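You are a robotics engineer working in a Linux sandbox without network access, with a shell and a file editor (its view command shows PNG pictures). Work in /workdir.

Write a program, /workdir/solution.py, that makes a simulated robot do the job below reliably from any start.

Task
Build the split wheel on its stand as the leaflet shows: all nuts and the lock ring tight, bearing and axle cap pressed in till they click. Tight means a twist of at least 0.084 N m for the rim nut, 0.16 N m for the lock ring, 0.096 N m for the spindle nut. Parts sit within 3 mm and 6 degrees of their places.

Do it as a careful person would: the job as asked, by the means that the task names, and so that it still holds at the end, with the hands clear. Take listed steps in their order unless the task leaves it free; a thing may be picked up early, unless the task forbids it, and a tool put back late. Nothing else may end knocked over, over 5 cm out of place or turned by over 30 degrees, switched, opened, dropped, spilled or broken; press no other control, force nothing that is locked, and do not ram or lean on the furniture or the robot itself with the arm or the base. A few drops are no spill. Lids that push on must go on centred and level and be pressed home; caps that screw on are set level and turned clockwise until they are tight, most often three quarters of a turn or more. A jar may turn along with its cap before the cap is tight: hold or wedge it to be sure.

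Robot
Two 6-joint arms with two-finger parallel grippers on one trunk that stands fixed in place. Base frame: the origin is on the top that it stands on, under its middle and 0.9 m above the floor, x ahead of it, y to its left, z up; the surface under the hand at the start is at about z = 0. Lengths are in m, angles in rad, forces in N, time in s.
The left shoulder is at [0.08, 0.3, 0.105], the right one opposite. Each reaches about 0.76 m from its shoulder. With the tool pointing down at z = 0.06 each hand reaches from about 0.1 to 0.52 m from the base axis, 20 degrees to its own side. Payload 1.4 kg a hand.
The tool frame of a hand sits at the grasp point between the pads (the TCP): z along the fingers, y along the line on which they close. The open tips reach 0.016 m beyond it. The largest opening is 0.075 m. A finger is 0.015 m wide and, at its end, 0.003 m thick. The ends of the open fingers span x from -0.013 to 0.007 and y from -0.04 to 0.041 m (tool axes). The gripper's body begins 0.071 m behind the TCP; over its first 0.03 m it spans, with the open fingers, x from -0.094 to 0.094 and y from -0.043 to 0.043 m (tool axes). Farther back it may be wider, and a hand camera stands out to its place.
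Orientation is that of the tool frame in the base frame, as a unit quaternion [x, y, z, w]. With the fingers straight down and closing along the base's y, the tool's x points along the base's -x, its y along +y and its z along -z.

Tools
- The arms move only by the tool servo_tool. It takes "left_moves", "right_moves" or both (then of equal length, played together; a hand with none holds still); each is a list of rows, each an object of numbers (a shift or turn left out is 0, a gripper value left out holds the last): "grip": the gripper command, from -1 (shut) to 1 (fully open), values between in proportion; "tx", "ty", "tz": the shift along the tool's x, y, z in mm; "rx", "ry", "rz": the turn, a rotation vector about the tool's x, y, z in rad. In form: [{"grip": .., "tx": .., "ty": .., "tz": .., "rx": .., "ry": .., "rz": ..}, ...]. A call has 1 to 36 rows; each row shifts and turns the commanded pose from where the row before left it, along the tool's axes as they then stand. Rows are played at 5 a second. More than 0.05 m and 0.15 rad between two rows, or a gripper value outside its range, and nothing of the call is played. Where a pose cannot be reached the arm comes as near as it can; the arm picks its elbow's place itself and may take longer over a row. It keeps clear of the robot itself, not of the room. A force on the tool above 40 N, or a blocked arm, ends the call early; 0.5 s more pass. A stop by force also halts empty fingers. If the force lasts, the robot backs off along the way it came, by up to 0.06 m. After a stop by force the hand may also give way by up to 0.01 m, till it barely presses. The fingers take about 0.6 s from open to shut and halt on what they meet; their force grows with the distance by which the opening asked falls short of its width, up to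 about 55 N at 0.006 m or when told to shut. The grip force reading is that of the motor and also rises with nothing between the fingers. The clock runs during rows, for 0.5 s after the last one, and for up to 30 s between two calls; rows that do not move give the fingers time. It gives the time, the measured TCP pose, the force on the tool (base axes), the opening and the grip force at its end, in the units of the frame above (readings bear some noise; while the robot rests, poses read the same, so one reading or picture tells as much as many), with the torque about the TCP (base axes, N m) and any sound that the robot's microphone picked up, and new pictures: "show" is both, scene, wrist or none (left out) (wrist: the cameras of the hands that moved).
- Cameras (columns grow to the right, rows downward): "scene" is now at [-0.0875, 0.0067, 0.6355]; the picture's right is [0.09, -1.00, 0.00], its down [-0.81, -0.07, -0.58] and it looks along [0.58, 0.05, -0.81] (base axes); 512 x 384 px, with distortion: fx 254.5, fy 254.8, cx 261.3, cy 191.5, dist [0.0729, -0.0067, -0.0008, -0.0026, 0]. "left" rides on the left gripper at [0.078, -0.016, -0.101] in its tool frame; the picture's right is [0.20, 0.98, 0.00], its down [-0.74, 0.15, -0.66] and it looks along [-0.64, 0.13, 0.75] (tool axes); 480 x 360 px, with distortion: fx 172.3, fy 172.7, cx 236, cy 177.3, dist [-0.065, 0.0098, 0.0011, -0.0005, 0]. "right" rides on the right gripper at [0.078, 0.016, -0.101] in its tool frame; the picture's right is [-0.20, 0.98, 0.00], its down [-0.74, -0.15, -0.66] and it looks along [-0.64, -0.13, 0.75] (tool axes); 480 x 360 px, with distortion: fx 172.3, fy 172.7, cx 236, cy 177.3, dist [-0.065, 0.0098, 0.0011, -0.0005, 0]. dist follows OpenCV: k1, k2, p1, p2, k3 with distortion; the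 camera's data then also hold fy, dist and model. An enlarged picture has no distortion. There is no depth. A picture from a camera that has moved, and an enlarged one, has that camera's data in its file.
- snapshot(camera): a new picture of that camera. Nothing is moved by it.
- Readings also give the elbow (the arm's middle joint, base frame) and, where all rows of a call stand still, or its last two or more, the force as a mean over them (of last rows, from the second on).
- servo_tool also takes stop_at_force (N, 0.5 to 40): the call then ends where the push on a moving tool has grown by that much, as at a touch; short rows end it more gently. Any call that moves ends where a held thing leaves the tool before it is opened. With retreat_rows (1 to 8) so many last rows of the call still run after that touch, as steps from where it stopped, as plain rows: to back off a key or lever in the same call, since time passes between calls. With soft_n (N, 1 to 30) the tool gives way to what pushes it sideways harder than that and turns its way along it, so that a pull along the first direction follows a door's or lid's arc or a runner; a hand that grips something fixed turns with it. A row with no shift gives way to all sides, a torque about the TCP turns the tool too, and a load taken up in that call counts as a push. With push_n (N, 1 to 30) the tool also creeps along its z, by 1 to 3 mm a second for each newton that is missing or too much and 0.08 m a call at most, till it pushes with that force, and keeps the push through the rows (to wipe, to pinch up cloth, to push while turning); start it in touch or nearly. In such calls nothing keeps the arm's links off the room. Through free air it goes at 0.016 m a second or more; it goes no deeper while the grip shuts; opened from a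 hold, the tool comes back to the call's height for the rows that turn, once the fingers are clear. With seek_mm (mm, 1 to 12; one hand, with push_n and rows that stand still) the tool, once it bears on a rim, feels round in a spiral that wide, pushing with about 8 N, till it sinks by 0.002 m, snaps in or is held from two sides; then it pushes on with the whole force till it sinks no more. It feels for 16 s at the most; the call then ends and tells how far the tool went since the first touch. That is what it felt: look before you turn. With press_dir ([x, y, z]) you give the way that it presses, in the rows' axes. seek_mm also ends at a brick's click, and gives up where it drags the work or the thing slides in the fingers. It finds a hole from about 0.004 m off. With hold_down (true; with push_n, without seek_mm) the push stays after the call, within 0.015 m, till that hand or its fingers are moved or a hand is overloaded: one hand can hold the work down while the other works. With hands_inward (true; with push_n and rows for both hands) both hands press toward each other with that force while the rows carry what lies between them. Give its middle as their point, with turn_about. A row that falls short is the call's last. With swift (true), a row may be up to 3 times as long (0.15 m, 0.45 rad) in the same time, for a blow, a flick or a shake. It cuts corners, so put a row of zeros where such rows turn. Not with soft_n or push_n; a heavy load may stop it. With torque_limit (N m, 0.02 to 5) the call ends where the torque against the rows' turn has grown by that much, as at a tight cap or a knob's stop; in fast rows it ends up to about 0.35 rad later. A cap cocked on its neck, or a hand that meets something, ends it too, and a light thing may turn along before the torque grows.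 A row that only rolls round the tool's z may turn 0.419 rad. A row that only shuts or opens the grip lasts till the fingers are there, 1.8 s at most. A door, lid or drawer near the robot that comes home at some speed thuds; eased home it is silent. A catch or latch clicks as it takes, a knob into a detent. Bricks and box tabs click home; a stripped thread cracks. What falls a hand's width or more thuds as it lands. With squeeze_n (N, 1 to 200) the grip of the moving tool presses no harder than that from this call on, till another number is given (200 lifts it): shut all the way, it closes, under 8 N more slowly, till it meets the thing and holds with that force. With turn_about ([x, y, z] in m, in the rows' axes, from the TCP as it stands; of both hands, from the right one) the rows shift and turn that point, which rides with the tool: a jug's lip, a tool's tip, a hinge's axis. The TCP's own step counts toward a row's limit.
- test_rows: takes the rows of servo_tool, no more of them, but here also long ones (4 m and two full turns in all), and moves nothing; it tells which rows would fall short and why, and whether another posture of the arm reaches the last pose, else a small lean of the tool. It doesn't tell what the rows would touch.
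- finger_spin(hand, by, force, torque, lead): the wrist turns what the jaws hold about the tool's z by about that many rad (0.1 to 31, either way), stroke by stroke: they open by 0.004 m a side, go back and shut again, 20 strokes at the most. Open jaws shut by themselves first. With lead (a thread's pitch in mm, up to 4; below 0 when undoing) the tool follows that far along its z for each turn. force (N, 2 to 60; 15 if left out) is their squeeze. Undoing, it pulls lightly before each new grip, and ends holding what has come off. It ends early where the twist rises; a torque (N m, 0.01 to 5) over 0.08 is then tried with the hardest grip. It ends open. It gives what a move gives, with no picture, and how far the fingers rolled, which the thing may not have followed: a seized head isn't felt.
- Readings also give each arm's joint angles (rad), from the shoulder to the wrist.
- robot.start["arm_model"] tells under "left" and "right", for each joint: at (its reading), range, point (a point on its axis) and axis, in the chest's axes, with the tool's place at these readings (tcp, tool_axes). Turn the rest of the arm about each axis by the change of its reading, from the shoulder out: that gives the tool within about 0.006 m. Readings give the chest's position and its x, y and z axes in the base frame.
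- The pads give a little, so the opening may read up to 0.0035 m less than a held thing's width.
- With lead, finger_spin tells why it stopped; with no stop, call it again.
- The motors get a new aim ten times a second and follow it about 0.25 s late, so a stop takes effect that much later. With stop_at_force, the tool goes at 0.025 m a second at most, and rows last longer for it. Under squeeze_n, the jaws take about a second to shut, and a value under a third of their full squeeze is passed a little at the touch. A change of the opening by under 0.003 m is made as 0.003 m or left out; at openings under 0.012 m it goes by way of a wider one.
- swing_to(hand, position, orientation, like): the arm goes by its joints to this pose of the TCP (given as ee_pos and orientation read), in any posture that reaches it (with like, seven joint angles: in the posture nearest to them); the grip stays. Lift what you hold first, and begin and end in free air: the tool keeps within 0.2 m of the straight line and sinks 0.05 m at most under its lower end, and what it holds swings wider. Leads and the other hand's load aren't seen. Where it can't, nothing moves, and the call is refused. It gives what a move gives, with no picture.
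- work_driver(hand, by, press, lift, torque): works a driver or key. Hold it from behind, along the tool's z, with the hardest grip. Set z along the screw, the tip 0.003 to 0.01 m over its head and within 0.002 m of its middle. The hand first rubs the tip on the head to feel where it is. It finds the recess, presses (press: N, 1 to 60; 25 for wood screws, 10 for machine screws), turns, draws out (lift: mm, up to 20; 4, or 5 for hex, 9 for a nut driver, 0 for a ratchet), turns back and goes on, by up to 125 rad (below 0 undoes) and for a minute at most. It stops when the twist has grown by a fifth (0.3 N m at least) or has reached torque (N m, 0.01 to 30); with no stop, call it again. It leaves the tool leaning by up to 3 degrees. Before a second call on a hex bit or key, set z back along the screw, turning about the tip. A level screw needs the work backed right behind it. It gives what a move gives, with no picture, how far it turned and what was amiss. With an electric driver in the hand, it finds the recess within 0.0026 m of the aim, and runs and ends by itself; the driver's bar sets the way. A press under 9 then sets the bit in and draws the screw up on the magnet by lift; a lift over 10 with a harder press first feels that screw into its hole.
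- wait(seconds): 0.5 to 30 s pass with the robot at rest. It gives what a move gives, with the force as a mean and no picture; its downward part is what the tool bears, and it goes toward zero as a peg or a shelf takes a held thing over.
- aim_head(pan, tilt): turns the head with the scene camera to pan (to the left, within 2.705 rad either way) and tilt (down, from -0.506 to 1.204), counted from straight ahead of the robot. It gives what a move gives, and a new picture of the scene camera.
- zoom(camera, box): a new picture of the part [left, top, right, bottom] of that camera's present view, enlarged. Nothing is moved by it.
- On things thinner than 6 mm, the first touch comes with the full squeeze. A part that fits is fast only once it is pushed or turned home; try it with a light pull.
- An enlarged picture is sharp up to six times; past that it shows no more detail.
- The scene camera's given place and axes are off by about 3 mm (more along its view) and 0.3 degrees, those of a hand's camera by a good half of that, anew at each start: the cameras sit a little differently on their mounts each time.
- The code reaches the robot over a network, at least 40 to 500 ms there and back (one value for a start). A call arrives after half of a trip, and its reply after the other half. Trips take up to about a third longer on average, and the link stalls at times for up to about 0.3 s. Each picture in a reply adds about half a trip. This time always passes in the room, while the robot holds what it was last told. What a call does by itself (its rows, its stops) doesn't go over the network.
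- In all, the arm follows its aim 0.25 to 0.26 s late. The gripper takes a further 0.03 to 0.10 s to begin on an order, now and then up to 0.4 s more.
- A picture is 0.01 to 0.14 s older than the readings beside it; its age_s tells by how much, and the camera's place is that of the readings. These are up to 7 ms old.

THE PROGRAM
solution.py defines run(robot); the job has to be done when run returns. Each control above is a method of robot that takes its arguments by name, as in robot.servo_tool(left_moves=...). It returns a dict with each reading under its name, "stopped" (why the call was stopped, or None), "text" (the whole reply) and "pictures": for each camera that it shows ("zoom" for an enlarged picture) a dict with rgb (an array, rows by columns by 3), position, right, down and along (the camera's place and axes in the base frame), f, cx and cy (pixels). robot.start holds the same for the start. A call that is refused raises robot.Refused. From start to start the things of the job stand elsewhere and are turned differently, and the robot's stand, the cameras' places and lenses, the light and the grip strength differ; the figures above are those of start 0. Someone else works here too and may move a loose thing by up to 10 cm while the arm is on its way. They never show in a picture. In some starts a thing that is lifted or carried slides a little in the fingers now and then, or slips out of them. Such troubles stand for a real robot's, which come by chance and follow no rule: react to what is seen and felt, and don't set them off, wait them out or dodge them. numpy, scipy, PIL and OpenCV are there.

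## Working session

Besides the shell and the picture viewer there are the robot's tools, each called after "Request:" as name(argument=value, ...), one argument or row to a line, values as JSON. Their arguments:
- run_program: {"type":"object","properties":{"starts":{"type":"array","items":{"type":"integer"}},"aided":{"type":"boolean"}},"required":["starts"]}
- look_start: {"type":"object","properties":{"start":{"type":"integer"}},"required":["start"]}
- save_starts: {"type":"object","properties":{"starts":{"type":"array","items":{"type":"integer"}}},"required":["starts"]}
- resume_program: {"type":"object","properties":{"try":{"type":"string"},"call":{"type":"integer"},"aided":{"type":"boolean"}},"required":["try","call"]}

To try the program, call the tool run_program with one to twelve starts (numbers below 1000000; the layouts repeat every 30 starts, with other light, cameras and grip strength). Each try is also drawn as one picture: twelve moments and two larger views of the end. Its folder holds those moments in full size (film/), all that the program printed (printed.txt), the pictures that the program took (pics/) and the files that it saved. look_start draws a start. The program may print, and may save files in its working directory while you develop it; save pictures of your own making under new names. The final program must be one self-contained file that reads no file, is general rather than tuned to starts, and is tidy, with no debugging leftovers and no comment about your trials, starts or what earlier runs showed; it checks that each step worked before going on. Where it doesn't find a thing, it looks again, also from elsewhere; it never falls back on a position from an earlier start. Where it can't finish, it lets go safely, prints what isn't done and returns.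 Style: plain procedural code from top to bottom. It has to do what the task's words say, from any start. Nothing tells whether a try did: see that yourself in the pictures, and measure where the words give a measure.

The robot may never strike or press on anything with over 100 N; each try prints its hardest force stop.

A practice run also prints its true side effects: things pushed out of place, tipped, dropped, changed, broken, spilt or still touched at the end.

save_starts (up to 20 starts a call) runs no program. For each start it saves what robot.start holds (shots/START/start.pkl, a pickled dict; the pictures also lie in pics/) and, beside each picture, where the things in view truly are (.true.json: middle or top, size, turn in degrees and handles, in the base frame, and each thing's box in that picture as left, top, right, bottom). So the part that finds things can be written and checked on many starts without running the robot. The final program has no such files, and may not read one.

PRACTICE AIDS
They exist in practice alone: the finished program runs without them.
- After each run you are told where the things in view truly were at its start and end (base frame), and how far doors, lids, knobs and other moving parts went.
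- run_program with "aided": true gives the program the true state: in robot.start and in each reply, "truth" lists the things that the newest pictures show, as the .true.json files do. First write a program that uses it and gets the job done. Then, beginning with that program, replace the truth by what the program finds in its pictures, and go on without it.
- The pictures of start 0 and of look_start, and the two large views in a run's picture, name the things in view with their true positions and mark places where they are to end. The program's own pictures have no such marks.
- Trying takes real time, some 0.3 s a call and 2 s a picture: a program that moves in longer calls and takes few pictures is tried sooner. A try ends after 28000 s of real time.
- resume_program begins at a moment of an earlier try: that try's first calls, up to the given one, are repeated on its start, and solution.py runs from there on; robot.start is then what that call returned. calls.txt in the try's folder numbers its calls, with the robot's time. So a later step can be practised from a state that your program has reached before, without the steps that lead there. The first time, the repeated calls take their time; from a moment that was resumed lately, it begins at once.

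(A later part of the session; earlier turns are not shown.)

```bash
cd /workdir && cat src/a_head.py src/b_vision.py
```

```text
"""Builds the split wheel on its stand, step by step as the leaflet shows.

The scene camera maps the kit. Each hand then calibrates itself against that map with its own
camera, and every grasp and fitting is aimed by matching models of the parts to a close picture.
Units are m and rad, except in the tables, which say what they use. A pose is a 4 x 4 matrix.
"""
from types import SimpleNamespace as Thing

import cv2
import numpy as np
from scipy.ndimage import map_coordinates
from scipy.spatial.transform import Rotation

MM = 0.001
DEG = np.pi / 180
UP = np.array([0.0, 0.0, 1.0])
TIP = 16 * MM
PINCH = np.array([0, 0, 13]) * MM
OPENING = 75 * MM
BOARD_SIZE = np.array([217.6, 778, 9]) * MM
BOARD_COLOUR = np.array([95, 122, 138])
LEAFLET_SIZE = np.array([4, 420, 307]) * MM
LEAFLET_LEAN = 12 * DEG


class Setback(Exception):
    """A step did not work out; the message says how."""


# ---------------------------------------------------------------- the kit and the leaflet's steps

def ring(inner, outer, height, outer_bevel=0.0, inner_bevel=0.0):
    half = [(inner, inner_bevel), (inner + inner_bevel, 0), (outer - outer_bevel, 0), (outer, outer_bevel)]
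    return list(dict.fromkeys(half + [(r, height - z) for r, z in half[::-1]]))


def peg(radius, height, pin):
    return [(0, 0), (radius, 0), (radius, height), (pin, height), (pin, height + 3), (0, height + 3)]


def bolt_circle(radius, count, first):
    angles = (first + np.arange(count) * 360 / count) * DEG
    return [(radius * np.cos(a), radius * np.sin(a)) for a in angles]


STUDS = bolt_circle(50, 4, 45)

# In mm and degrees. profile: the (radius, height) outline that is turned about the part's axis;
# marks: further circles (radius, height, x, y); corners: the radii of the corners of a polygon that
# stands for the outermost wall; period: the turn after which it looks the same; sided: it has an
# upper side; shiny: its walls mirror what it lies on, so only its marks show; peg: what it rests on
# in the kit; colour: as seen beside a board of BOARD_COLOUR.
SHAPES = {
    "hub": dict(profile=[(0, 0), (25, 0), (25, 16.2), (68.8, 16.2), (68.8, 18.3), (61, 18.4), (61, 46),
                         (59.05, 50.4), (17, 50.4), (17, 93.6), (15.8, 95.2), (13.9, 95.2), (13.2, 88),
                         (9.3, 88), (9.3, 49), (5, 49), (5, 126.2), (4.4, 127.1), (0, 127.1)],
                period=90, sided=True, colour=(208, 217, 209)),
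    "tyre": dict(profile=[(61.5, 2), (70, 0), (80, 0.5), (88.4, 4.8), (91.6, 12), (92, 18.5), (91.6, 25),
                          (88.4, 32.2), (80, 36.5), (70, 37), (61.5, 35)], colour=(58, 60, 55)),
    "outer rim": dict(profile=[(17.6, 0), (59, 0), (59, 6), (68.7, 6), (68.7, 9), (23, 9), (23, 19), (17.6, 19)],
                      marks=[(4.55, 9, x, y) for x, y in STUDS], period=90, sided=True, colour=(18, 92, 167)),
    "brake rotor": dict(profile=[(17.6, 0), (54.9, 0), (54.9, 2.7), (23.7, 2.7), (23.7, 9), (17.6, 9)],
                        sided=True, peg="rotor peg", colour=(174, 182, 174)),
    "disc spacer": dict(profile=ring(17.6, 22.5, 8.1, 0.6, 0.6), colour=(212, 91, 82)),
    "axle spacer": dict(profile=ring(5.3, 9, 10, 0.4, 0.8), colour=(13, 95, 47)),
    "spacer tube": dict(profile=ring(5.7, 8, 38, 0.4, 0.6), colour=(95, 65, 16)),
    "axle cap": dict(profile=[(0, 0), (8, 0), (8.5, 0.5), (8.5, 10.9), (5.5, 14.1), (0, 14.1)],
                     sided=True, colour=(211, 178, 38)),
    "rim nut": dict(profile=ring(4.3, 6.5, 10), corners=[7.5] * 6, period=60, colour=(100, 100, 20)),
    "hub bearing": dict(profile=ring(5.2, 13, 8, 0.8, 0.5), marks=[(10.6, 8, 0, 0), (6.9, 8, 0, 0)],
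                        colour=(185, 137, 93)),
    "lock ring": dict(profile=[(18.6, 0), (22.8, 0), (22.8, 9), (17.2, 9), (17.2, 1.8)],
                      corners=[24, 22.8] * 30, period=12, colour=(32, 38, 46)),
    "spindle nut": dict(profile=ring(5.3, 8.5, 9), corners=[9.8] * 6, period=60, colour=(190, 200, 193)),
    "wide washer": dict(profile=ring(5.3, 12.5, 3, 0.4, 0.8), marks=[(12.5, 2.6, 0, 0), (5.3, 2.3, 0, 0)],
                        shiny=True, peg="wide peg", colour=(154, 162, 160)),
    "rim washer": dict(profile=ring(4.3, 8.5, 2.1, 0.5, 0.5), marks=[(8.5, 1.6, 0, 0), (4.3, 1.6, 0, 0)],
                       shiny=True, peg="washer peg", colour=(144, 149, 144)),
    "stud": dict(profile=[(0, 0), (3.9, 0), (3.9, 21.6), (3, 22.9), (0, 22.9)]),
    "rotor peg": dict(profile=peg(24, 10, 17), colour=(180, 182, 165)),
    "wide peg": dict(profile=peg(8, 9, 4.7), colour=(180, 182, 165)),
    "washer peg": dict(profile=peg(5.8, 9, 3.7), colour=(180, 182, 165)),
}

# Heights in mm over the hub's foot. seat: the part's foot on the finished wheel; gates: where the foot enters
# something tight on its way down; rest: how far over its seat the part lies till it is screwed or pressed home;
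# drop: how far over its seat it is let go, where the fingers can't follow it; studs: one goes on each stud;
# pitch and twist (N m): its thread and how hard it is tightened; press: the fingers' opening for pressing it.
STEPS = [
    dict(kind="tyre", seat=18.4, gates=[50.4], drop=13),
    dict(kind="outer rim", seat=50, gates=[95.2, 73.3]),
    dict(kind="rim washer", seat=59, gates=[73.3], drop=5.5, studs=True),
    dict(kind="rim nut", seat=61, gates=[73.3], rest=7.4, studs=True, pitch=1.25, twist=0.26),
    dict(kind="disc spacer", seat=69, gates=[95.2]),
    dict(kind="brake rotor", seat=77, gates=[95.2]),
    dict(kind="lock ring", seat=86, gates=[95.2], rest=3.6, pitch=1, twist=0.4),
    dict(kind="spacer tube", seat=49.5, gates=[127], drop=18),
    dict(kind="hub bearing", seat=88, gates=[127], rest=2, drop=6, press=16),
    dict(kind="axle spacer", seat=96, gates=[127]),
    dict(kind="wide washer", seat=106, gates=[127]),
    dict(kind="spindle nut", seat=109, gates=[127], rest=7.8, pitch=1.25, twist=0.28),
    dict(kind="axle cap", seat=118, gates=[127], rest=2, press=0),
]

# In mm. tips: how far over the part's foot the fingertips grip; across: its width there;
# aside: the grip's distance from the part's axis; squeeze (N): a limit for what a hard grip might spoil.
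GRASPS = {
    "tyre": dict(tips=20, across=30.5, aside=76.7),
    "outer rim": dict(tips=10, across=46),
    "rim washer": dict(tips=-2.5, across=17),
    "rim nut": dict(tips=1.5, across=13),
    "disc spacer": dict(tips=1.2, across=44.6),
    "brake rotor": dict(tips=3.7, across=47.4),
    "lock ring": dict(tips=1.5, across=47.5),
    "spacer tube": dict(tips=29, across=15.8),
    "hub bearing": dict(tips=2, across=25.6),
    "axle spacer": dict(tips=2, across=17.8),
    "wide washer": dict(tips=-2.5, across=25),
    "spindle nut": dict(tips=1.5, across=17),
    "axle cap": dict(tips=2.5, across=17, squeeze=30),
}


# ---------------------------------------------------------------- poses

def pose(position=(0, 0, 0), turn=(0, 0, 0)):
    """A pose from a position and a rotation vector."""
    T = np.eye(4)
    T[:3, :3] = Rotation.from_rotvec(turn).as_matrix()
    T[:3, 3] = position
    return T


def nudged(T, step):
    """T shifted by step[:3] and turned about its own origin by step[3:], both in the outer axes."""
    out = pose(T[:3, 3] + step[:3], step[3:])
    out[:3, :3] = out[:3, :3] @ T[:3, :3]
    return out


def difference(A, B):
    """The step that nudges B into A."""
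    turn = Rotation.from_matrix(A[..., :3, :3] @ np.swapaxes(B[..., :3, :3], -1, -2)).as_rotvec()
    return np.concatenate([A[..., :3, 3] - B[..., :3, 3], turn], -1)


def about_z(angle):
    return pose(turn=(0, 0, angle))


def raised(T, height):
    return pose(height * UP) @ T


def inverse(T):
    return np.linalg.inv(T)


def carried(T, points):
    return points @ np.swapaxes(T[..., :3, :3], -1, -2) + T[..., None, :3, 3]


def length(v):
    return np.linalg.norm(v, axis=-1)


def unit(v):
    return v / (length(v)[..., None] + 1e-12)


def heading(T):
    """The turn about the vertical, read from the y axis, which stays level in parts and in the tool."""
    return np.arctan2(-T[0, 1], T[1, 1])


def lean(T):
    return np.arccos(np.clip(T[2, 2], -1, 1))


def is_askew(T):
    """Whether a part neither stands nor lies flat."""
    return abs(wrapped(lean(T), np.pi / 2)) > 2 * DEG


def wrapped(angle, period=2 * np.pi):
    return (angle + period / 2) % period - period / 2


def spread(xy=0.0, z=0.0, tilt=0.0, yaw=0.0):
    """The covariance of a pose from its uncertainties in mm and degrees."""
    return np.diag(np.array([xy * MM, xy * MM, z * MM, tilt * DEG, tilt * DEG, yaw * DEG]) ** 2)


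def grid_of(xs, ys):
    return np.stack(np.meshgrid(xs, ys, [0.0]), -1).reshape(-1, 3)


# ---------------------------------------------------------------- models of the parts and the fingers

def profile_of(kind):
    return np.array(SHAPES[kind]["profile"], float) * MM


def radius_of(kind):
    return profile_of(kind)[:, 0].max()


def height_of(kind):
    return profile_of(kind)[:, 1].max()


def period_of(kind):
    return SHAPES[kind].get("period", 0) * DEG


def flipped(kind, T):
    return T @ pose(height_of(kind) * UP, (0, np.pi, 0))


def doubt_of(part, xy, z, tilt, yaw):
    """As spread, without a turn that would not show."""
    return spread(xy, z, tilt, yaw * (period_of(part.kind) > 0 or lean(part.pose) > 30 * DEG))


def section_of(kind):
    """The signed distance to the profile, on a grid of 0.25 mm that begins 20 mm under the foot."""
    shape = SHAPES[kind]
    if "section" not in shape:
        corners = np.array(shape["profile"], float) + [0, 20]
        filled = np.zeros((corners.max(0)[::-1] * 4 + 80).astype(int), np.uint8)
        cv2.fillPoly(filled, [np.rint(corners * 4).astype(np.int32)], 1)
        outside, inside = (cv2.distanceTransform(m, cv2.DIST_L2, 5) for m in (1 - filled, filled))
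        shape["section"] = (outside - np.maximum(inside - 1, 0)) * MM / 4
    return shape["section"]


def distance_to(kind, points):
    """How far points in the part's own frame lie outside it."""
    section = section_of(kind)
    cells = np.rint(np.stack([points[..., 2] * 4000 + 80, length(points[..., :2]) * 4000], -1))
    inside = np.clip(cells, 0, np.array(section.shape) - 1).astype(int)
    return section[inside[..., 0], inside[..., 1]] + np.abs(cells - inside).max(-1) / 4000


def surface_points(kind):
    count = int(np.clip(radius_of(kind) / MM * 0.8, 12, 60))
    return np.array([(x, y, z) for r, z in profile_of(kind) for x, y in bolt_circle(r, count, 0)])


def body_points(kind, count):
    """Points spread through the part's material."""
    rng = np.random.default_rng(0)
    points = rng.uniform((-1, -1, 0), (1, 1, 1), (200 * count, 3)) * ([radius_of(kind)] * 2 + [height_of(kind)])
    return points[distance_to(kind, points) < -0.4 * MM][:count]


def box_about(T, radius, height):
    return carried(T, np.array([(x, y, z) for x, y in bolt_circle(radius, 8, 0) for z in (0, height)]))


def solids_of(parts):
    """The (kind, pose) pairs that make up the parts."""
    return [(part.kind, part.pose) for part in parts] + [
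        ("stud", part.pose @ pose(np.array([x, y, 50.4]) * MM)) for part in parts if part.kind == "hub" for x, y in STUDS]


def outline(kind, eye, spacing):
    """Points and tangents of the edges and silhouettes that face the eye, all in the part's frame."""
    shape, profile = SHAPES[kind], profile_of(kind)
    sides = np.roll(profile, -1, 0) - profile
    normals = unit(np.c_[sides[:, 1], -sides[:, 0]])
    points, tangents = [], []

    def add_circle(radius, centre, faces=None):
        angles = np.linspace(0, 2 * np.pi, int(np.clip(2 * np.pi * radius / spacing, 16, 160)), endpoint=False)
        out = np.c_[np.cos(angles), np.sin(angles), 0 * angles]
        on = out * radius + centre
        keep = np.ones(len(on), bool)
        if faces is not None:
            a, b = (((eye - on) * (out * n[0] + UP * n[1])).sum(1) > 0 for n in faces)
            keep = (a != b) | (a & b & (faces[0] @ faces[1] < 0.5))
        points.append(on[keep])
        tangents.append(np.cross(UP, out)[keep])

    def add_line(a, b):
        count = int(np.clip(length(b - a) / spacing, 2, 20))
        points.append(np.linspace(a, b, count + 2)[1:-1])
        tangents.append(np.tile(unit(b - a), (count, 1)))

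    for i, (r, z) in enumerate([] if "shiny" in shape else profile):
        before, after = normals[i - 1], normals[i]
        if r == 0 or before[0] * after[1] <= before[1] * after[0]:
            continue
        if "corners" in shape and r == profile[:, 0].max():
            radii = np.array(shape["corners"]) * MM
            corners = np.c_[radii[:, None] * bolt_circle(1, len(radii), 0), np.full(len(radii), z)]
            ends = np.roll(corners, -1, 0)
            facing = ((eye - corners) * np.cross(ends - corners, UP)).sum(1) > 0
            for k in range(len(radii)):
                if facing[k] or (eye[2] - z) * (2 * (z > 0) - 1) > 0:
                    add_line(corners[k], ends[k])
                if z == 0 and facing[k] != facing[k - 1] and radii[k] == radii.max():
                    add_line(corners[k], corners[k] + UP * sides[i, 1])
            continue
        add_circle(r, UP * z, (before, after))
        if after[0] > 0.9999 and sides[i, 1] > 3 * MM and length(eye[:2]) > r:
            for side in (1, -1):
                angle = np.arctan2(eye[1], eye[0]) + side * np.arccos(r / length(eye[:2]))
                foot = np.array([r * np.cos(angle), r * np.sin(angle), z])
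                add_line(foot, foot + UP * sides[i, 1])
    for r, z, x, y in shape.get("marks", []):
        add_circle(r * MM, np.array([x, y, z]) * MM)
    return np.vstack(points), np.vstack(tangents)


def finger_back(z):
    """The tool x of a finger's sloping edge at the tool z."""
    return np.interp(z, np.array([-60, -40, -20, 0, 16]) * MM, np.array([-94, -62, -41, -20, -5]) * MM)


def finger_thickness(z):
    return np.interp(z, np.array([-60, -20, 16]) * MM, np.array([27, 10, 3]) * MM)


def finger_ends(width):
    return np.array([(x * MM, side * (width / 2 + 1.5 * MM), TIP) for x in (7, -5) for side in (1, -1)])


def hand_points(width):
    """Points on the fingers and the palm, in the tool frame."""
    points = [(x, y, -64 * MM) for x in np.arange(-94, 15, 9) * MM for y in np.arange(-45, 46, 9) * MM]
    for z in np.array([16, 12, 8, 3, -3, -10, -18, -26, -34, -42, -51, -60]) * MM:
        for x in np.linspace(finger_back(z), 7 * MM, int((7 * MM - finger_back(z)) / (7 * MM)) + 2):
            points += [(x, side * (width / 2 + t), z) for side in (1, -1) for t in (0, finger_thickness(z))]
    return np.array(points)


def in_fingers(points, width):
    """Which points of the tool frame lie in the fingers or the gripper's body, with a little to spare."""
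    x, y, z = points[..., 0], np.abs(points[..., 1]) - width / 2, points[..., 2]
    return ((z < TIP + MM) & (x < 8 * MM) & (x > finger_back(z) - MM)
            & ((y > -0.5 * MM) | (z < -58 * MM)) & (y < finger_thickness(z) + 1.5 * MM))


def hidden(points, viewer, solids):
    """Which points the solids or the viewer's fingers hide from its camera."""
    eye = (viewer.pose @ viewer.mount)[:3, 3]
    rays, reach = unit(eye - points), length(eye - points)
    out = np.zeros(len(points), bool)
    if viewer.width is not None:
        steps = np.arange(70, 160, 1.5) * MM
        along = carried(inverse(viewer.pose), eye - steps[:, None] * rays[:, None])
        out = (in_fingers(along, viewer.width) & (steps < reach[:, None] + MM)).any(1)
    for kind, T in solids:
        size = np.hypot(radius_of(kind), height_of(kind) / 2)
        start, way = carried(inverse(T), points), rays @ T[:3, :3]
        to_middle = UP * height_of(kind) / 2 - start
        nearest = np.clip((to_middle * way).sum(1), 0, reach)
        near = ~out & (length(to_middle - nearest[:, None] * way) < size)
        if near.any():
            steps = np.cumsum(np.minimum(0.3 * 1.15 ** np.arange(100), 2.5)) * MM
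            lengths = np.maximum(nearest[near] - size, 0)[:, None] + steps[steps < 2 * size]
            out[near] = (distance_to(kind, start[near, None] + lengths[..., None] * way[near, None]) < -0.2 * MM).any(1)
    return out


# ---------------------------------------------------------------- pictures

def camera_pose(picture):
    T = pose(picture["position"])
    T[:3, :3] = Rotation.from_matrix(np.c_[picture["right"], picture["down"], picture["along"]]).as_matrix()
    return T


def view_of(picture, camera):
    """A picture without distortion, ready for matching, as taken from the given camera pose."""
    tones = cv2.GaussianBlur(picture["rgb"].astype(np.float32), (0, 0), 0.8)
    tones += 10
    return Thing(pose=camera, f=picture["f"], centre=np.array([picture["cx"], picture["cy"]]), rgb=picture["rgb"],
                 tones=np.sqrt(tones, out=tones), edges=None)


def project(view, points):
    seen = carried(inverse(view.pose), points)
    return view.centre + view.f * seen[..., :2] / np.maximum(seen[..., 2:], 1e-3)


def in_view(view, points, margin=4):
    pixels = project(view, points)
    return ((pixels > margin) & (pixels < np.array(view.rgb.shape[1::-1]) - 1 - margin)).all(-1)


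def cropped(view, points):
    """The part of the view that holds the points."""
    pixels, size = project(view, points), np.array(view.rgb.shape[1::-1])
    low = np.clip(pixels.min(0) - 8, 0, size - 16).astype(int)
    high = np.clip(pixels.max(0) + 8, low + 16, size).astype(int)
    window = np.s_[low[1]:high[1], low[0]:high[0]]
    return Thing(pose=view.pose, f=view.f, centre=view.centre - low, rgb=view.rgb[window], tones=view.tones[window],
                 edges=edges_of(view)[(slice(None),) + window])


def zoom_box(lens, camera, points, least):
    """The box of the plain picture that holds the points, at least so many pixels wide."""
    seen = carried(inverse(camera), points)
    xy = np.clip(seen[:, :2] / np.maximum(seen[:, 2:], 1e-3), -1.6, 1.6)
    r2 = (xy ** 2).sum(1, keepdims=True)
    pixels = [lens["cx"], lens["cy"]] + lens["f"] * xy * (1 + lens["dist"][0] * r2 + lens["dist"][1] * r2 ** 2)
    size = np.array(lens["rgb"].shape[1::-1])
    low, high = np.clip(pixels.min(0), 0, size), np.clip(pixels.max(0), 0, size)
    half = size * np.clip(((high - low) / size).max(), least / size[0], 0.8) / 2
    middle = np.clip((low + high) / 2, half, size - half)
    return [int(v) for v in np.r_[middle - half, middle + half]]


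def pixel_index(pixels, shape):
    return tuple(np.clip(pixels[..., k] + 0.5, 0, shape[-1 - k] - 1).astype(int) for k in (1, 0))


def edge_maps(tones):
    gx, gy = cv2.Sobel(tones, -1, 1, 0) / 8, cv2.Sobel(tones, -1, 0, 1) / 8
    xx, xy, yy = (np.einsum("vuc,vuc->vu", a, b) for a, b in ((gx, gx), (gx, gy), (gy, gy)))
    strength, direction = np.sqrt(xx + yy), np.arctan2(2 * xy, xx - yy)
    crest = np.clip(2.5 * (strength / (cv2.GaussianBlur(strength, (0, 0), 2.5) + 0.01) - 0.8), 0, 1)
    weight = 255 * crest * (xx + yy) / (xx + yy + 0.2 ** 2)
    return np.array([np.uint8(weight * np.exp(4 * (np.cos(direction - k * np.pi / 4) - 1)) + 0.5) for k in range(8)])


def edges_of(view):
    """Edge strength from 0 to 255 for each of eight directions; worked out in strips, to spare memory."""
    if view.edges is None:
        view.edges = np.concatenate([edge_maps(view.tones[:, max(left - 12, 0):left + 492])[..., min(left, 12):][..., :480]
                                     for left in range(0, view.rgb.shape[1], 480)], 2)
    return view.edges


def blurred_edges(view, blur):
    return np.array([cv2.GaussianBlur(m, (0, 0), blur) for m in edges_of(view)])


def edge_pixels(view, points, tangents):
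    """The pixels of points on edges, and the edges' normals there."""
    pixels = project(view, points)
    along = unit(project(view, points + 0.1 * MM * tangents) - pixels)
    return pixels, along[..., ::-1] * [1, -1]


def direction_bins(normals):
    return np.rint(np.arctan2(normals[..., 1], normals[..., 0]) / (np.pi / 8)).astype(int) % 8


def edge_support(maps, pixels, normals):
    """The mean edge strength, from 0 to 1, under rows of pixels, each in its direction."""
    return maps[(direction_bins(normals),) + pixel_index(pixels, maps.shape)].mean(-1) / 255


def nearest_edges(view, pixels, normals, reach):
    """How far along each normal the picture's edge lies, and whether there is one."""
    steps = np.arange(-reach - 1, reach + 1.1, 0.5)
    line = pixels[:, None] + steps[:, None] * normals[:, None]
    tones = np.stack([map_coordinates(view.tones[..., c], [line[..., 1], line[..., 0]], order=1, mode="nearest")
                      for c in range(view.tones.shape[2])], -1)
    slope = length(tones[:, 2:] - tones[:, :-2])
    peaks = (slope[:, 1:-1] >= slope[:, :-2]) & (slope[:, 1:-1] > slope[:, 2:])
    best = np.argmax(peaks * slope[:, 1:-1] * np.exp(-(steps[2:-2] / reach) ** 2), 1) + 1
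    a, b, c = (slope[np.arange(len(best)), best + k] for k in (-1, 0, 1))
    return steps[best + 1] + 0.25 * (a - c) / np.minimum(a - 2 * b + c, -1e-6), peaks.any(1) & (b > 0.12)


# ---------------------------------------------------------------- laying models on a picture

def fit_of(kind, T, doubt, free=False):
    """A pose to be fitted, with the covariance of what is expected. A free one is searched for by itself."""
    return Thing(kind=kind, pose=T, expected=T, doubt=doubt, left=doubt, free=free, match=0.0)


def viewer_at(T, doubt, arm=None):
    """The fit of what carries the camera: an arm's tool, with its fingers and load, or the camera alone."""
    viewer = fit_of(None, T, doubt)
    viewer.mount, viewer.width = (arm.mount, arm.width) if arm else (np.eye(4), None)
    viewer.load = [(arm.held.kind, arm.grip)] if arm and arm.held else []
    return viewer


def trace_edges(view, viewer, fits, others):
    """Gives each fit the points and tangents, in its own frame, of those of its edges that the view shows."""
    view.pose = viewer.pose @ viewer.mount
    eye = view.pose[:3, 3]
    solids = solids_of(fits + others) + [(kind, viewer.pose @ grip) for kind, grip in viewer.load]
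    for fit in fits:
        points, tangents = [], []
        for kind, T in solids_of([fit]):
            on, along = outline(kind, carried(inverse(T), eye[None])[0], 4 * length(T[:3, 3] - eye) / view.f)
            points.append(carried(T, on))
            tangents.append(along @ T[:3, :3].T)
        points, tangents = np.vstack(points), np.vstack(tangents)
        keep = in_view(view, points)
        if keep.any():
            keep[keep] = ~hidden(points[keep], viewer, solids)
        fit.points, fit.tangents = carried(inverse(fit.pose), points[keep]), tangents[keep] @ fit.pose[:3, :3]
        fit.count, fit.shown = keep.sum(), keep.mean()


def edges_in_place(fits):
    return (np.vstack([np.zeros((0, 3))] + [carried(fit.pose, fit.points) for fit in fits]),
            np.vstack([np.zeros((0, 3))] + [fit.tangents @ fit.pose[:3, :3].T for fit in fits]))


def pixel_motion(view, points, centre):
    """How the pixels of the points move with a step about the centre: an array of n x 2 x 6."""
    seen = carried(inverse(view.pose), points)
    axes = view.pose[:3, :3].T
    shift = view.f / seen[:, 2, None, None] * (axes[:2] - (seen[:, :2] / seen[:, 2:])[..., None] * axes[2])
    return np.concatenate([shift, np.cross((points - centre)[:, None], shift)], -1)


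def root_of(covariance):
    values, vectors = np.linalg.eigh(covariance)
    return vectors[:, values > 1e-12] * np.sqrt(values[values > 1e-12])


def search_step(view, fits, moved):
    """The step of the moved fit that best lays the fits' edges on the picture, by a random search that narrows."""
    points, tangents = edges_in_place(fits)
    root, rng = root_of(moved.doubt), np.random.default_rng(len(points))
    if len(points) < 12 or root.size == 0:
        return np.zeros(6)
    chosen = rng.permutation(len(points))[:350]
    pixels, normals = edge_pixels(view, points[chosen], tangents[chosen])
    motion = np.float32(pixel_motion(view, points[chosen], moved.pose[:3, 3]) @ root)
    effect = np.einsum("nai,naj->ij", motion, motion) / len(motion)
    mean, scatter, bins = np.zeros(len(effect)), np.eye(len(effect)), direction_bins(normals)
    for attempt in range(16):
        blur = np.sqrt(np.trace(effect @ scatter))
        if blur < 0.8:
            break
        shrink = int(np.clip(blur / 6, 1, min(view.rgb.shape[:2]) / 8))
        maps = [cv2.resize(m, None, fx=1 / shrink, fy=1 / shrink, interpolation=cv2.INTER_AREA) for m in edges_of(view)]
        maps = np.array([cv2.GaussianBlur(np.float32(m), (0, 0), max(0.2 * blur / shrink, 0.6)) for m in maps])
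        tries = np.float32(rng.multivariate_normal(mean, scatter, 1200 if attempt else 5000))
        u, v = (np.clip((pixels[:, k] + 0.5 + tries @ motion[:, k].T) / shrink, 0, maps.shape[2 - k] - 1).astype(int)
                for k in (0, 1))
        score = np.log(maps[bins, v, u].mean(1) + 0.025) - 0.006 * (tries ** 2).sum(1)
        elite = tries[np.argsort(-score)[:45]]
        mean, scatter = elite.mean(0), 0.2 * scatter + 0.9 * np.atleast_2d(np.cov(elite.T))
    return root @ mean


def search_turn(view, fit):
    """The turn about the fit's own axis that best lays its holes, studs and corners on the picture."""
    doubt = np.sqrt(fit.pose[:3, 2] @ fit.doubt[3:, 3:] @ fit.pose[:3, 2])
    telling = np.abs((unit(np.cross(UP, fit.points)) * fit.tangents).sum(1)) < 0.999
    if telling.sum() < 8 or doubt < 1.2 * DEG:
        return 0.0
    angles = np.linspace(-1, 1, 91) * min(3 * doubt, period_of(fit.kind) / 2)
    turned = np.array([fit.pose @ about_z(angle) for angle in angles])
    edges = edge_pixels(view, carried(turned, fit.points[telling]),
                        fit.tangents[telling] @ np.swapaxes(turned[:, :3, :3], 1, 2))
    return angles[np.argmax(edge_support(blurred_edges(view, 1.2), *edges) * np.exp(-0.02 * (angles / doubt) ** 2))]


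def refine(view, viewer, fits, reaches):
    """Draws the viewer and the fits to the nearest edges, looking so many pixels far in each round.

    Leaves in each its pose and remaining covariance, and in each fit the share of its edges that matched.
    """
    fits = [fit for fit in fits if len(fit.points)]
    movers = [viewer] + fits
    roots = [root_of(m.doubt) for m in movers]
    ends = np.cumsum([0] + [root.shape[1] for root in roots])
    columns = [slice(a, b) for a, b in zip(ends, ends[1:])]
    owner = np.repeat(np.arange(1, len(movers)), [len(fit.points) for fit in fits])
    for reach in reaches if fits else ():
        points, tangents = edges_in_place(fits)
        pixels, normals = edge_pixels(view, points, tangents)
        offsets, found = nearest_edges(view, pixels, normals, reach)
        found &= in_view(view, points, 2)
        rows, pull = np.zeros((len(points), ends[-1])), np.zeros(ends[-1])
        for k, (m, root, column) in enumerate(zip(movers, roots, columns)):
            own, sign = (owner > 0, -1) if m is viewer else (owner == k, 1)
            motion = pixel_motion(view, points[own], m.pose[:3, 3])
            rows[own, column] = sign * np.einsum("na,nai->ni", normals[own], motion) @ root
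            pull[column] = np.linalg.lstsq(root, difference(m.expected, m.pose), rcond=None)[0]
        change = np.zeros(ends[-1])
        for scale in reach / np.array([1.5, 2.5, 3.0]):
            weights = found / (1 + ((offsets - rows @ change) / scale) ** 2) ** 2 / 1.5 ** 2
            remaining = np.linalg.inv(rows.T @ (rows * weights[:, None]) + np.eye(ends[-1]))
            change = remaining @ (rows.T @ (weights * offsets) + pull)
        for m, root, column in zip(movers, roots, columns):
            m.pose, m.left = nudged(m.pose, root @ change[column]), root @ remaining[column, column] @ root.T
        matched = found & (np.abs(offsets - rows @ change) < 1.0)
        for k, fit in enumerate(fits, 1):
            fit.match = matched[owner == k].mean()
        view.pose = viewer.pose @ viewer.mount


def lay_on(view, viewer, fits, others):
    """Fits the viewer and the fits to the view, coarsely and then finely. The others only hide things."""
    trace_edges(view, viewer, fits, others)
    free, landmarks = [fit for fit in fits if fit.free], [fit for fit in fits if not fit.free]
    enough = sum(fit.count for fit in landmarks) > 150
    viewer.pose = nudged(viewer.pose, -search_step(view, landmarks if enough else fits, viewer))
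    view.pose = viewer.pose @ viewer.mount
    for fit in free:
        fit.pose = nudged(fit.pose, search_step(view, [fit], fit))
    trace_edges(view, viewer, fits, others)
    refine(view, viewer, fits, (4, 3))
    for fit in free:
        fit.pose = fit.pose @ about_z(search_turn(view, fit))
    trace_edges(view, viewer, fits, others)
    refine(view, viewer, fits, (2.5, 2, 2))
```

```bash
cd /workdir && cat src/c_arm.py src/d_look.py
```

```text
# ---------------------------------------------------------------- the arm and its calibration

JOINTS = [0, 1, 3, 4, 5, 6]
STIFFNESS = np.array([80, 80, 80, 20, 10, 10])  # of each joint, in N m/rad


def ask(world, control, **arguments):
    """Calls a control of the robot, and counts the clicks that it hears."""
    try:
        reply = getattr(world.robot, control)(**arguments)
    except world.robot.Refused as refusal:
        raise Setback(f"the robot refused: {refusal}") from refusal
    heard = reply["text"].partition("heard")[2]
    world.clicks += "snap" in heard or "click" in heard
    return reply


def turned_about(point, turns, shifts=0.0):
    """The motions of turning about a point by rows of rotation vectors, and then shifting."""
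    T = np.tile(np.eye(4), (len(turns), 1, 1))
    T[:, :3, :3] = Rotation.from_rotvec(np.array(turns)).as_matrix()
    T[:, :3, 3] = point - T[:, :3, :3] @ point + shifts
    return T


def links(arm, q, errors=None):
    """For rows of joint angles: the motion of each link from the model's posture, and the tool's pose.

    The errors hold a small step for each joint and the tool, and how far three joints sag under their lever.
    """
    q = np.atleast_2d(q)
    T, chain = np.eye(4), []
    if errors is not None:
        errors = np.broadcast_to(errors, (len(q), 45))
        ideal, q = links(arm, q)[0], q.copy()
        wrist = carried(ideal[4], arm.points[5:])[:, 0]
        for k in (1, 2, 3):
            lever = wrist - carried(ideal[k], arm.points[k:k + 1])[:, 0]
            q[:, k] += errors[:, 41 + k] * (length(lever[:, :2]) - 0.25 * (k < 3)) / 0.25
    for k, point in enumerate([*arm.points, arm.home[:3, 3]]):
        if errors is not None:
            T = T @ turned_about(point, errors[:, 6 * k + 3:6 * k + 6], errors[:, 6 * k:6 * k + 3])
        if k < 6:
            T = T @ turned_about(point, (q[:, k, None] - arm.rest[k]) * arm.axes[k])
            chain.append(T)
    return chain, T @ arm.home


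def joint_effects(arm, chain, tool):
    """How each joint nudges the tool, for rows of postures."""
    axes = np.stack([T[:, :3, :3] @ axis for T, axis in zip(chain, arm.axes)], 1)
    points = np.stack([carried(T, point[None])[:, 0] for T, point in zip(chain, arm.points)], 1)
    return np.concatenate([np.cross(axes, tool[:, None, :3, 3] - points), axes], 2)


def joint_steps(arm, chain, tool, steps):
    """The turns of the joints that nudge the tool by the steps, for rows of postures."""
    J = joint_effects(arm, chain, tool)
    return np.linalg.solve(J @ np.swapaxes(J, 1, 2) + 1e-5 * np.eye(6), J @ steps[..., None])[..., 0]


def joints_for(arm, targets):
    """Joint readings that truly bring the tool to each target, and how far they stay from their limits."""
    targets = np.reshape(targets, (-1, 4, 4))
    wrist = carried(targets, carried(inverse(arm.home), arm.points[5:]))[:, 0] - arm.points[0]
    bearing = np.arctan2(wrist[:, 1], wrist[:, 0])
    q = np.tile([0, 0.6, 1.2, 1.2, np.pi / 2, 0], (len(targets), 1))
    q[:, 0] = bearing * np.sign(arm.axes[0, 2])
    q[:, 5] = wrapped(np.arctan2(-targets[:, 0, 1], targets[:, 1, 1]) - bearing) * np.sign(arm.axes[5, 2])
    for _ in range(9):
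        chain, tool = links(arm, q, arm.errors)
        miss = difference(targets, tool)
        if np.abs(miss).max() < 2e-5:
            break
        step = joint_steps(arm, chain, tool, miss)
        q += step / np.maximum(1, np.abs(step).max(1, keepdims=True) / 0.4)
    room = np.minimum(q - arm.limits[:, 0], arm.limits[:, 1] - q).min(1)
    return q, np.where(np.abs(miss).max(1) < 0.5 * MM, room, -1.0)


def note_readings(arm, reply):
    arm.reading = pose(reply[arm.name + "_ee_pos"], Rotation.from_quat(reply[arm.name + "_orientation"]).as_rotvec())
    arm.q = np.array(reply[arm.name + "_joint angles"])[JOINTS]
    arm.width = reply[arm.name + "_grip_width"]
    arm.force, arm.twist = np.array(reply[arm.name + "_wrist_force"]), reply[arm.name + "_torque"][2]


def make_arm(start, name):
    """An arm's model and state.

    aim: the commanded pose; lead: by how much the joints' commands must lead them; errors and doubt: the
    calibration and its covariance; play: what the last look showed beyond it; grip: the held part's pose
    in the tool frame; anchor: the same when the part last moved in the fingers; girth: how much more
    room than expected the robot wants round its upper arm.
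    """
    model, chest = start["arm_model"][name], pose(start["chest position"])
    chest[:3, :3] = np.array(start["chest axes"]).T
    home = pose(model["tcp"], Rotation.from_matrix(np.array(model["tool_axes"]).T).as_rotvec())
    arm = Thing(name=name, home=chest @ home, rest=np.array(model["at"])[JOINTS],
                limits=np.array(model["range"])[JOINTS], lens=start["pictures"][name],
                axes=unit(np.array(model["axis"])[JOINTS] @ chest[:3, :3].T),
                points=carried(chest, np.array(model["point"])[JOINTS]),
                parked=False, calibrated=False, mount_known=False, gain=1.0, girth=0.0,
                errors=np.zeros(45), play=np.zeros(6), lead=np.zeros(6), held=None, grip=None, anchor=None)
    note_readings(arm, start)
    arm.aim, arm.mount = arm.reading, inverse(arm.reading) @ camera_pose(arm.lens)
    arm.doubt = np.zeros((45, 45))
    for k in range(7):
        block = spread(7, 5, 0.7, 0.7) if k == 0 else spread(1, 1, 0.25, 0.25)
        if k < 6:
            block[3:, 3:] += np.outer(arm.axes[k], arm.axes[k]) * (1.8 * DEG) ** 2
        arm.doubt[6 * k:6 * k + 6, 6 * k:6 * k + 6] = block
    arm.doubt[42:, 42:] = np.eye(3) * (0.6 * DEG) ** 2
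    arm.first_doubt = arm.doubt
    return arm


def modelled_tool(arm):
    return links(arm, arm.q, arm.errors)[1][0] @ inverse(links(arm, arm.q)[1][0]) @ arm.reading


def tool_pose(arm):
    """Where the tool truly is."""
    return nudged(modelled_tool(arm), arm.play)


def held_pose(arm):
    return tool_pose(arm) @ arm.grip


def error_effects(arm, q):
    tools = links(arm, np.tile(q, (46, 1)), arm.errors + 1e-5 * np.eye(46, 45))[1]
    return difference(tools[:45], tools[45]).T / 1e-5


def tool_doubt(arm, q, slack=0.0):
    """The covariance of the modelled tool pose in a posture, with a share of the first doubt added."""
    effects = error_effects(arm, q)
    return effects @ (arm.doubt + slack * arm.first_doubt) @ effects.T + spread(0.6, 0.5, 0.15, 0.15)


def learn_tool(arm, seen, slack):
    """Takes in a fit of the tool that began from modelled_tool and tool_doubt with that slack."""
    arm.doubt = arm.doubt + slack * arm.first_doubt
    gain = arm.doubt @ error_effects(arm, arm.q).T @ np.linalg.inv(seen.doubt)
    arm.errors = arm.errors + gain @ difference(seen.pose, seen.expected)
    arm.doubt = arm.doubt - gain @ (seen.doubt - seen.left) @ gain.T
    arm.play = difference(seen.pose, modelled_tool(arm))


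# ---------------------------------------------------------------- looking with a hand's camera

def standing(world, ignore=()):
    """The parts whose places are known and that no hand holds."""
    return [part for part in world.parts if part.state not in ("lost", "held") and all(part is not p for p in ignore)]


def take_picture(world, arm, points, least):
    camera = modelled_tool(arm) @ arm.mount
    reply = ask(world, "zoom", camera=arm.name, box=zoom_box(arm.lens, camera, points, least))
    return view_of(reply["pictures"]["zoom"], camera)


def match_view(world, arm, view, part, doubt, slack):
    """Fits the tool, the parts around and, within its doubt, one wanted part to a view. Changes nothing."""
    tool = viewer_at(modelled_tool(arm), tool_doubt(arm, arm.q, slack), arm)
    view.pose = tool.pose @ tool.mount
    fits = [fit_of(p.kind, p.pose, p.doubt) for p in standing(world, [part])
            if length(project(view, p.pose[None, :3, 3])[0] - view.centre) < 2.5 * view.f]
    fits += [fit_of(part.kind, part.pose, doubt, free=True)] if part else []
    lay_on(view, tool, fits, [])
    count = sum(fit.count for fit in fits)
    return Thing(tool=tool, fits=fits, slack=slack, count=count,
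                 match=sum(fit.match * fit.count for fit in fits) / max(count, 1),
                 sure=any(fit.count > 30 and fit.match > 0.75 and not fit.free for fit in fits))


def grip_doubt(arm, slide, aside, tilt):
    """The covariance of the held part's pose: it slides down and swivels about the pinch more than aside."""
    tool, kind = tool_pose(arm), arm.held.kind
    closing, lever = tool[:3, 1], held_pose(arm)[:3, 3] - carried(tool, PINCH[None])[0]
    level = unit(np.cross(closing, UP))
    shifts = [UP * slide * MM, closing * 0.3 * MM, level * (aside * MM + 0.02 * max(radius_of(kind) - 14 * MM, 0))]
    turns = [closing * tilt * DEG, level * tilt * DEG / 3, UP * tilt * DEG * (period_of(kind) > 0)]
    ways = np.array([np.r_[shift, 0, 0, 0] for shift in shifts] + [np.r_[np.cross(turn, lever), turn] for turn in turns])
    return ways.T @ ways


def follow_grip(world, arm, view):
    """Finds how the held part now lies in the fingers, and returns that fit.

    One camera hardly tells its distance, so a larger move is believed only where it matches clearly better.
    """
    tool, best = viewer_at(tool_pose(arm), spread(), arm), None
    tool.load = []
    for freedom in ((0.7, 0, 1.2), (3, 0, 5), (3, 3, 10)):
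        fit = fit_of(arm.held.kind, held_pose(arm), grip_doubt(arm, *freedom), free=True)
        fit.expected, fit.moved = (fit.pose, True) if best else (tool.pose @ arm.anchor, False)
        lay_on(view, tool, [fit], standing(world))
        if best is None or fit.match > best.match + 0.12:
            best = fit
        if best.match > 0.75:
            break
    if best.count > 15 and best.match > 0.4:
        arm.grip = inverse(tool.pose) @ best.pose
        arm.anchor = arm.grip if best.moved else arm.anchor
    return best


def sight_to_load(arm):
    return unit((held_pose(arm) - tool_pose(arm) @ arm.mount)[:3, 3])


def correct_height(arm, height):
    """Takes in how high a small held part is by touch, and shifts it along the camera's line of sight to there."""
    rise, sight = height - held_pose(arm)[2, 3], sight_to_load(arm)
    if radius_of(arm.held.kind) < 30 * MM and abs(rise) < 4 * MM:
        arm.grip = arm.anchor = inverse(tool_pose(arm)) @ pose(sight * rise / sight[2]) @ held_pose(arm)


def look(world, arm, part=None, doubt=None, about=None, least=100):
    """Looks at a part, at the held part and about further points, and takes in what matched.

    Returns the view, which tells whether the hand found its bearings in it and whether the part was seen.
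    """
    margin = 12 * MM + 2 * np.sqrt(np.trace(tool_doubt(arm, arm.q)[:2, :2]))
    points = [] if about is None else [about]
    if part:
        points.append(box_about(part.pose, radius_of(part.kind) + margin, height_of(part.kind)))
    if arm.held:
        points.append(box_about(held_pose(arm), radius_of(arm.held.kind) + 4 * MM, height_of(arm.held.kind)))
    view = take_picture(world, arm, np.vstack(points), least)
    found = match_view(world, arm, view, part, doubt, 0.0002)
    if found.count > 150 and found.match < 0.5 and not found.sure:
        wider = match_view(world, arm, view, part, doubt, 0.15)
        found = wider if wider.match > max(found.match + 0.15, 0.55) else found
    view.placed = found.sure or (found.count > 30 and found.match > 0.45)
    if view.placed:
        learn_tool(arm, found.tool, found.slack)
    view.seen = bool(part) and found.fits[-1].count > 15 and found.fits[-1].match > 0.52
    if view.seen:
        part.pose = pose(tool_pose(arm)[:3, 3] - found.tool.pose[:3, 3]) @ found.fits[-1].pose
    if arm.held:
        follow_grip(world, arm, view)
    view.viewer, view.gain = viewer_at(tool_pose(arm), spread(), arm), arm.gain
    view.pose = view.viewer.pose @ arm.mount
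    return view


def fingertip_pixel(view, tip, root):
    """The end of the dark finger that points from root to about tip, in pixels."""
    light = view.rgb.max(2)
    pixels = np.stack(np.indices(light.shape)[::-1], -1)
    near = length(pixels - tip) < 1.5 * length(tip - root)
    dark = near & (light <= np.percentile(light[near], [3, 60]).mean())
    labels = cv2.connectedComponents(dark.astype(np.uint8))[1]
    finger = pixels[labels == np.argmax(np.bincount(labels[dark]))]
    ahead = finger @ unit(tip - root)
    return finger[ahead > ahead.max() - 3].mean(0)


def calibrate_mount(world, arm):
    """Finds where the hand's camera truly sits, from its view of the two fingertips. Returns whether it could."""
    tips, roots = (np.array([(7 * MM, side * (arm.width / 2 + out), z) for side in (1, -1)])
                   for out, z in ((1.3 * MM, TIP), (2.5 * MM, 2 * MM)))
    view = take_picture(world, arm, carried(modelled_tool(arm), np.vstack([tips * 1.3, roots * [1, 1.3, -5]])), 100)
    view.pose = arm.mount
    pixels = np.array([fingertip_pixel(view, *pair) for pair in zip(project(view, tips), project(view, roots))])
    rays = np.c_[(pixels - view.centre) / view.f, [1, 1]] @ arm.mount[:3, :3].T
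    depths = np.linalg.lstsq(rays.T * [1, -1], tips[0] - tips[1], rcond=None)[0]
    eyes = tips - depths[:, None] * rays
    if length(eyes[0] - eyes[1]) > 1.2 * MM or length(eyes.mean(0) - arm.mount[:3, 3]) > 8 * MM:
        return False
    arm.mount = pose(eyes.mean(0) - arm.mount[:3, 3]) @ arm.mount
    return True
```

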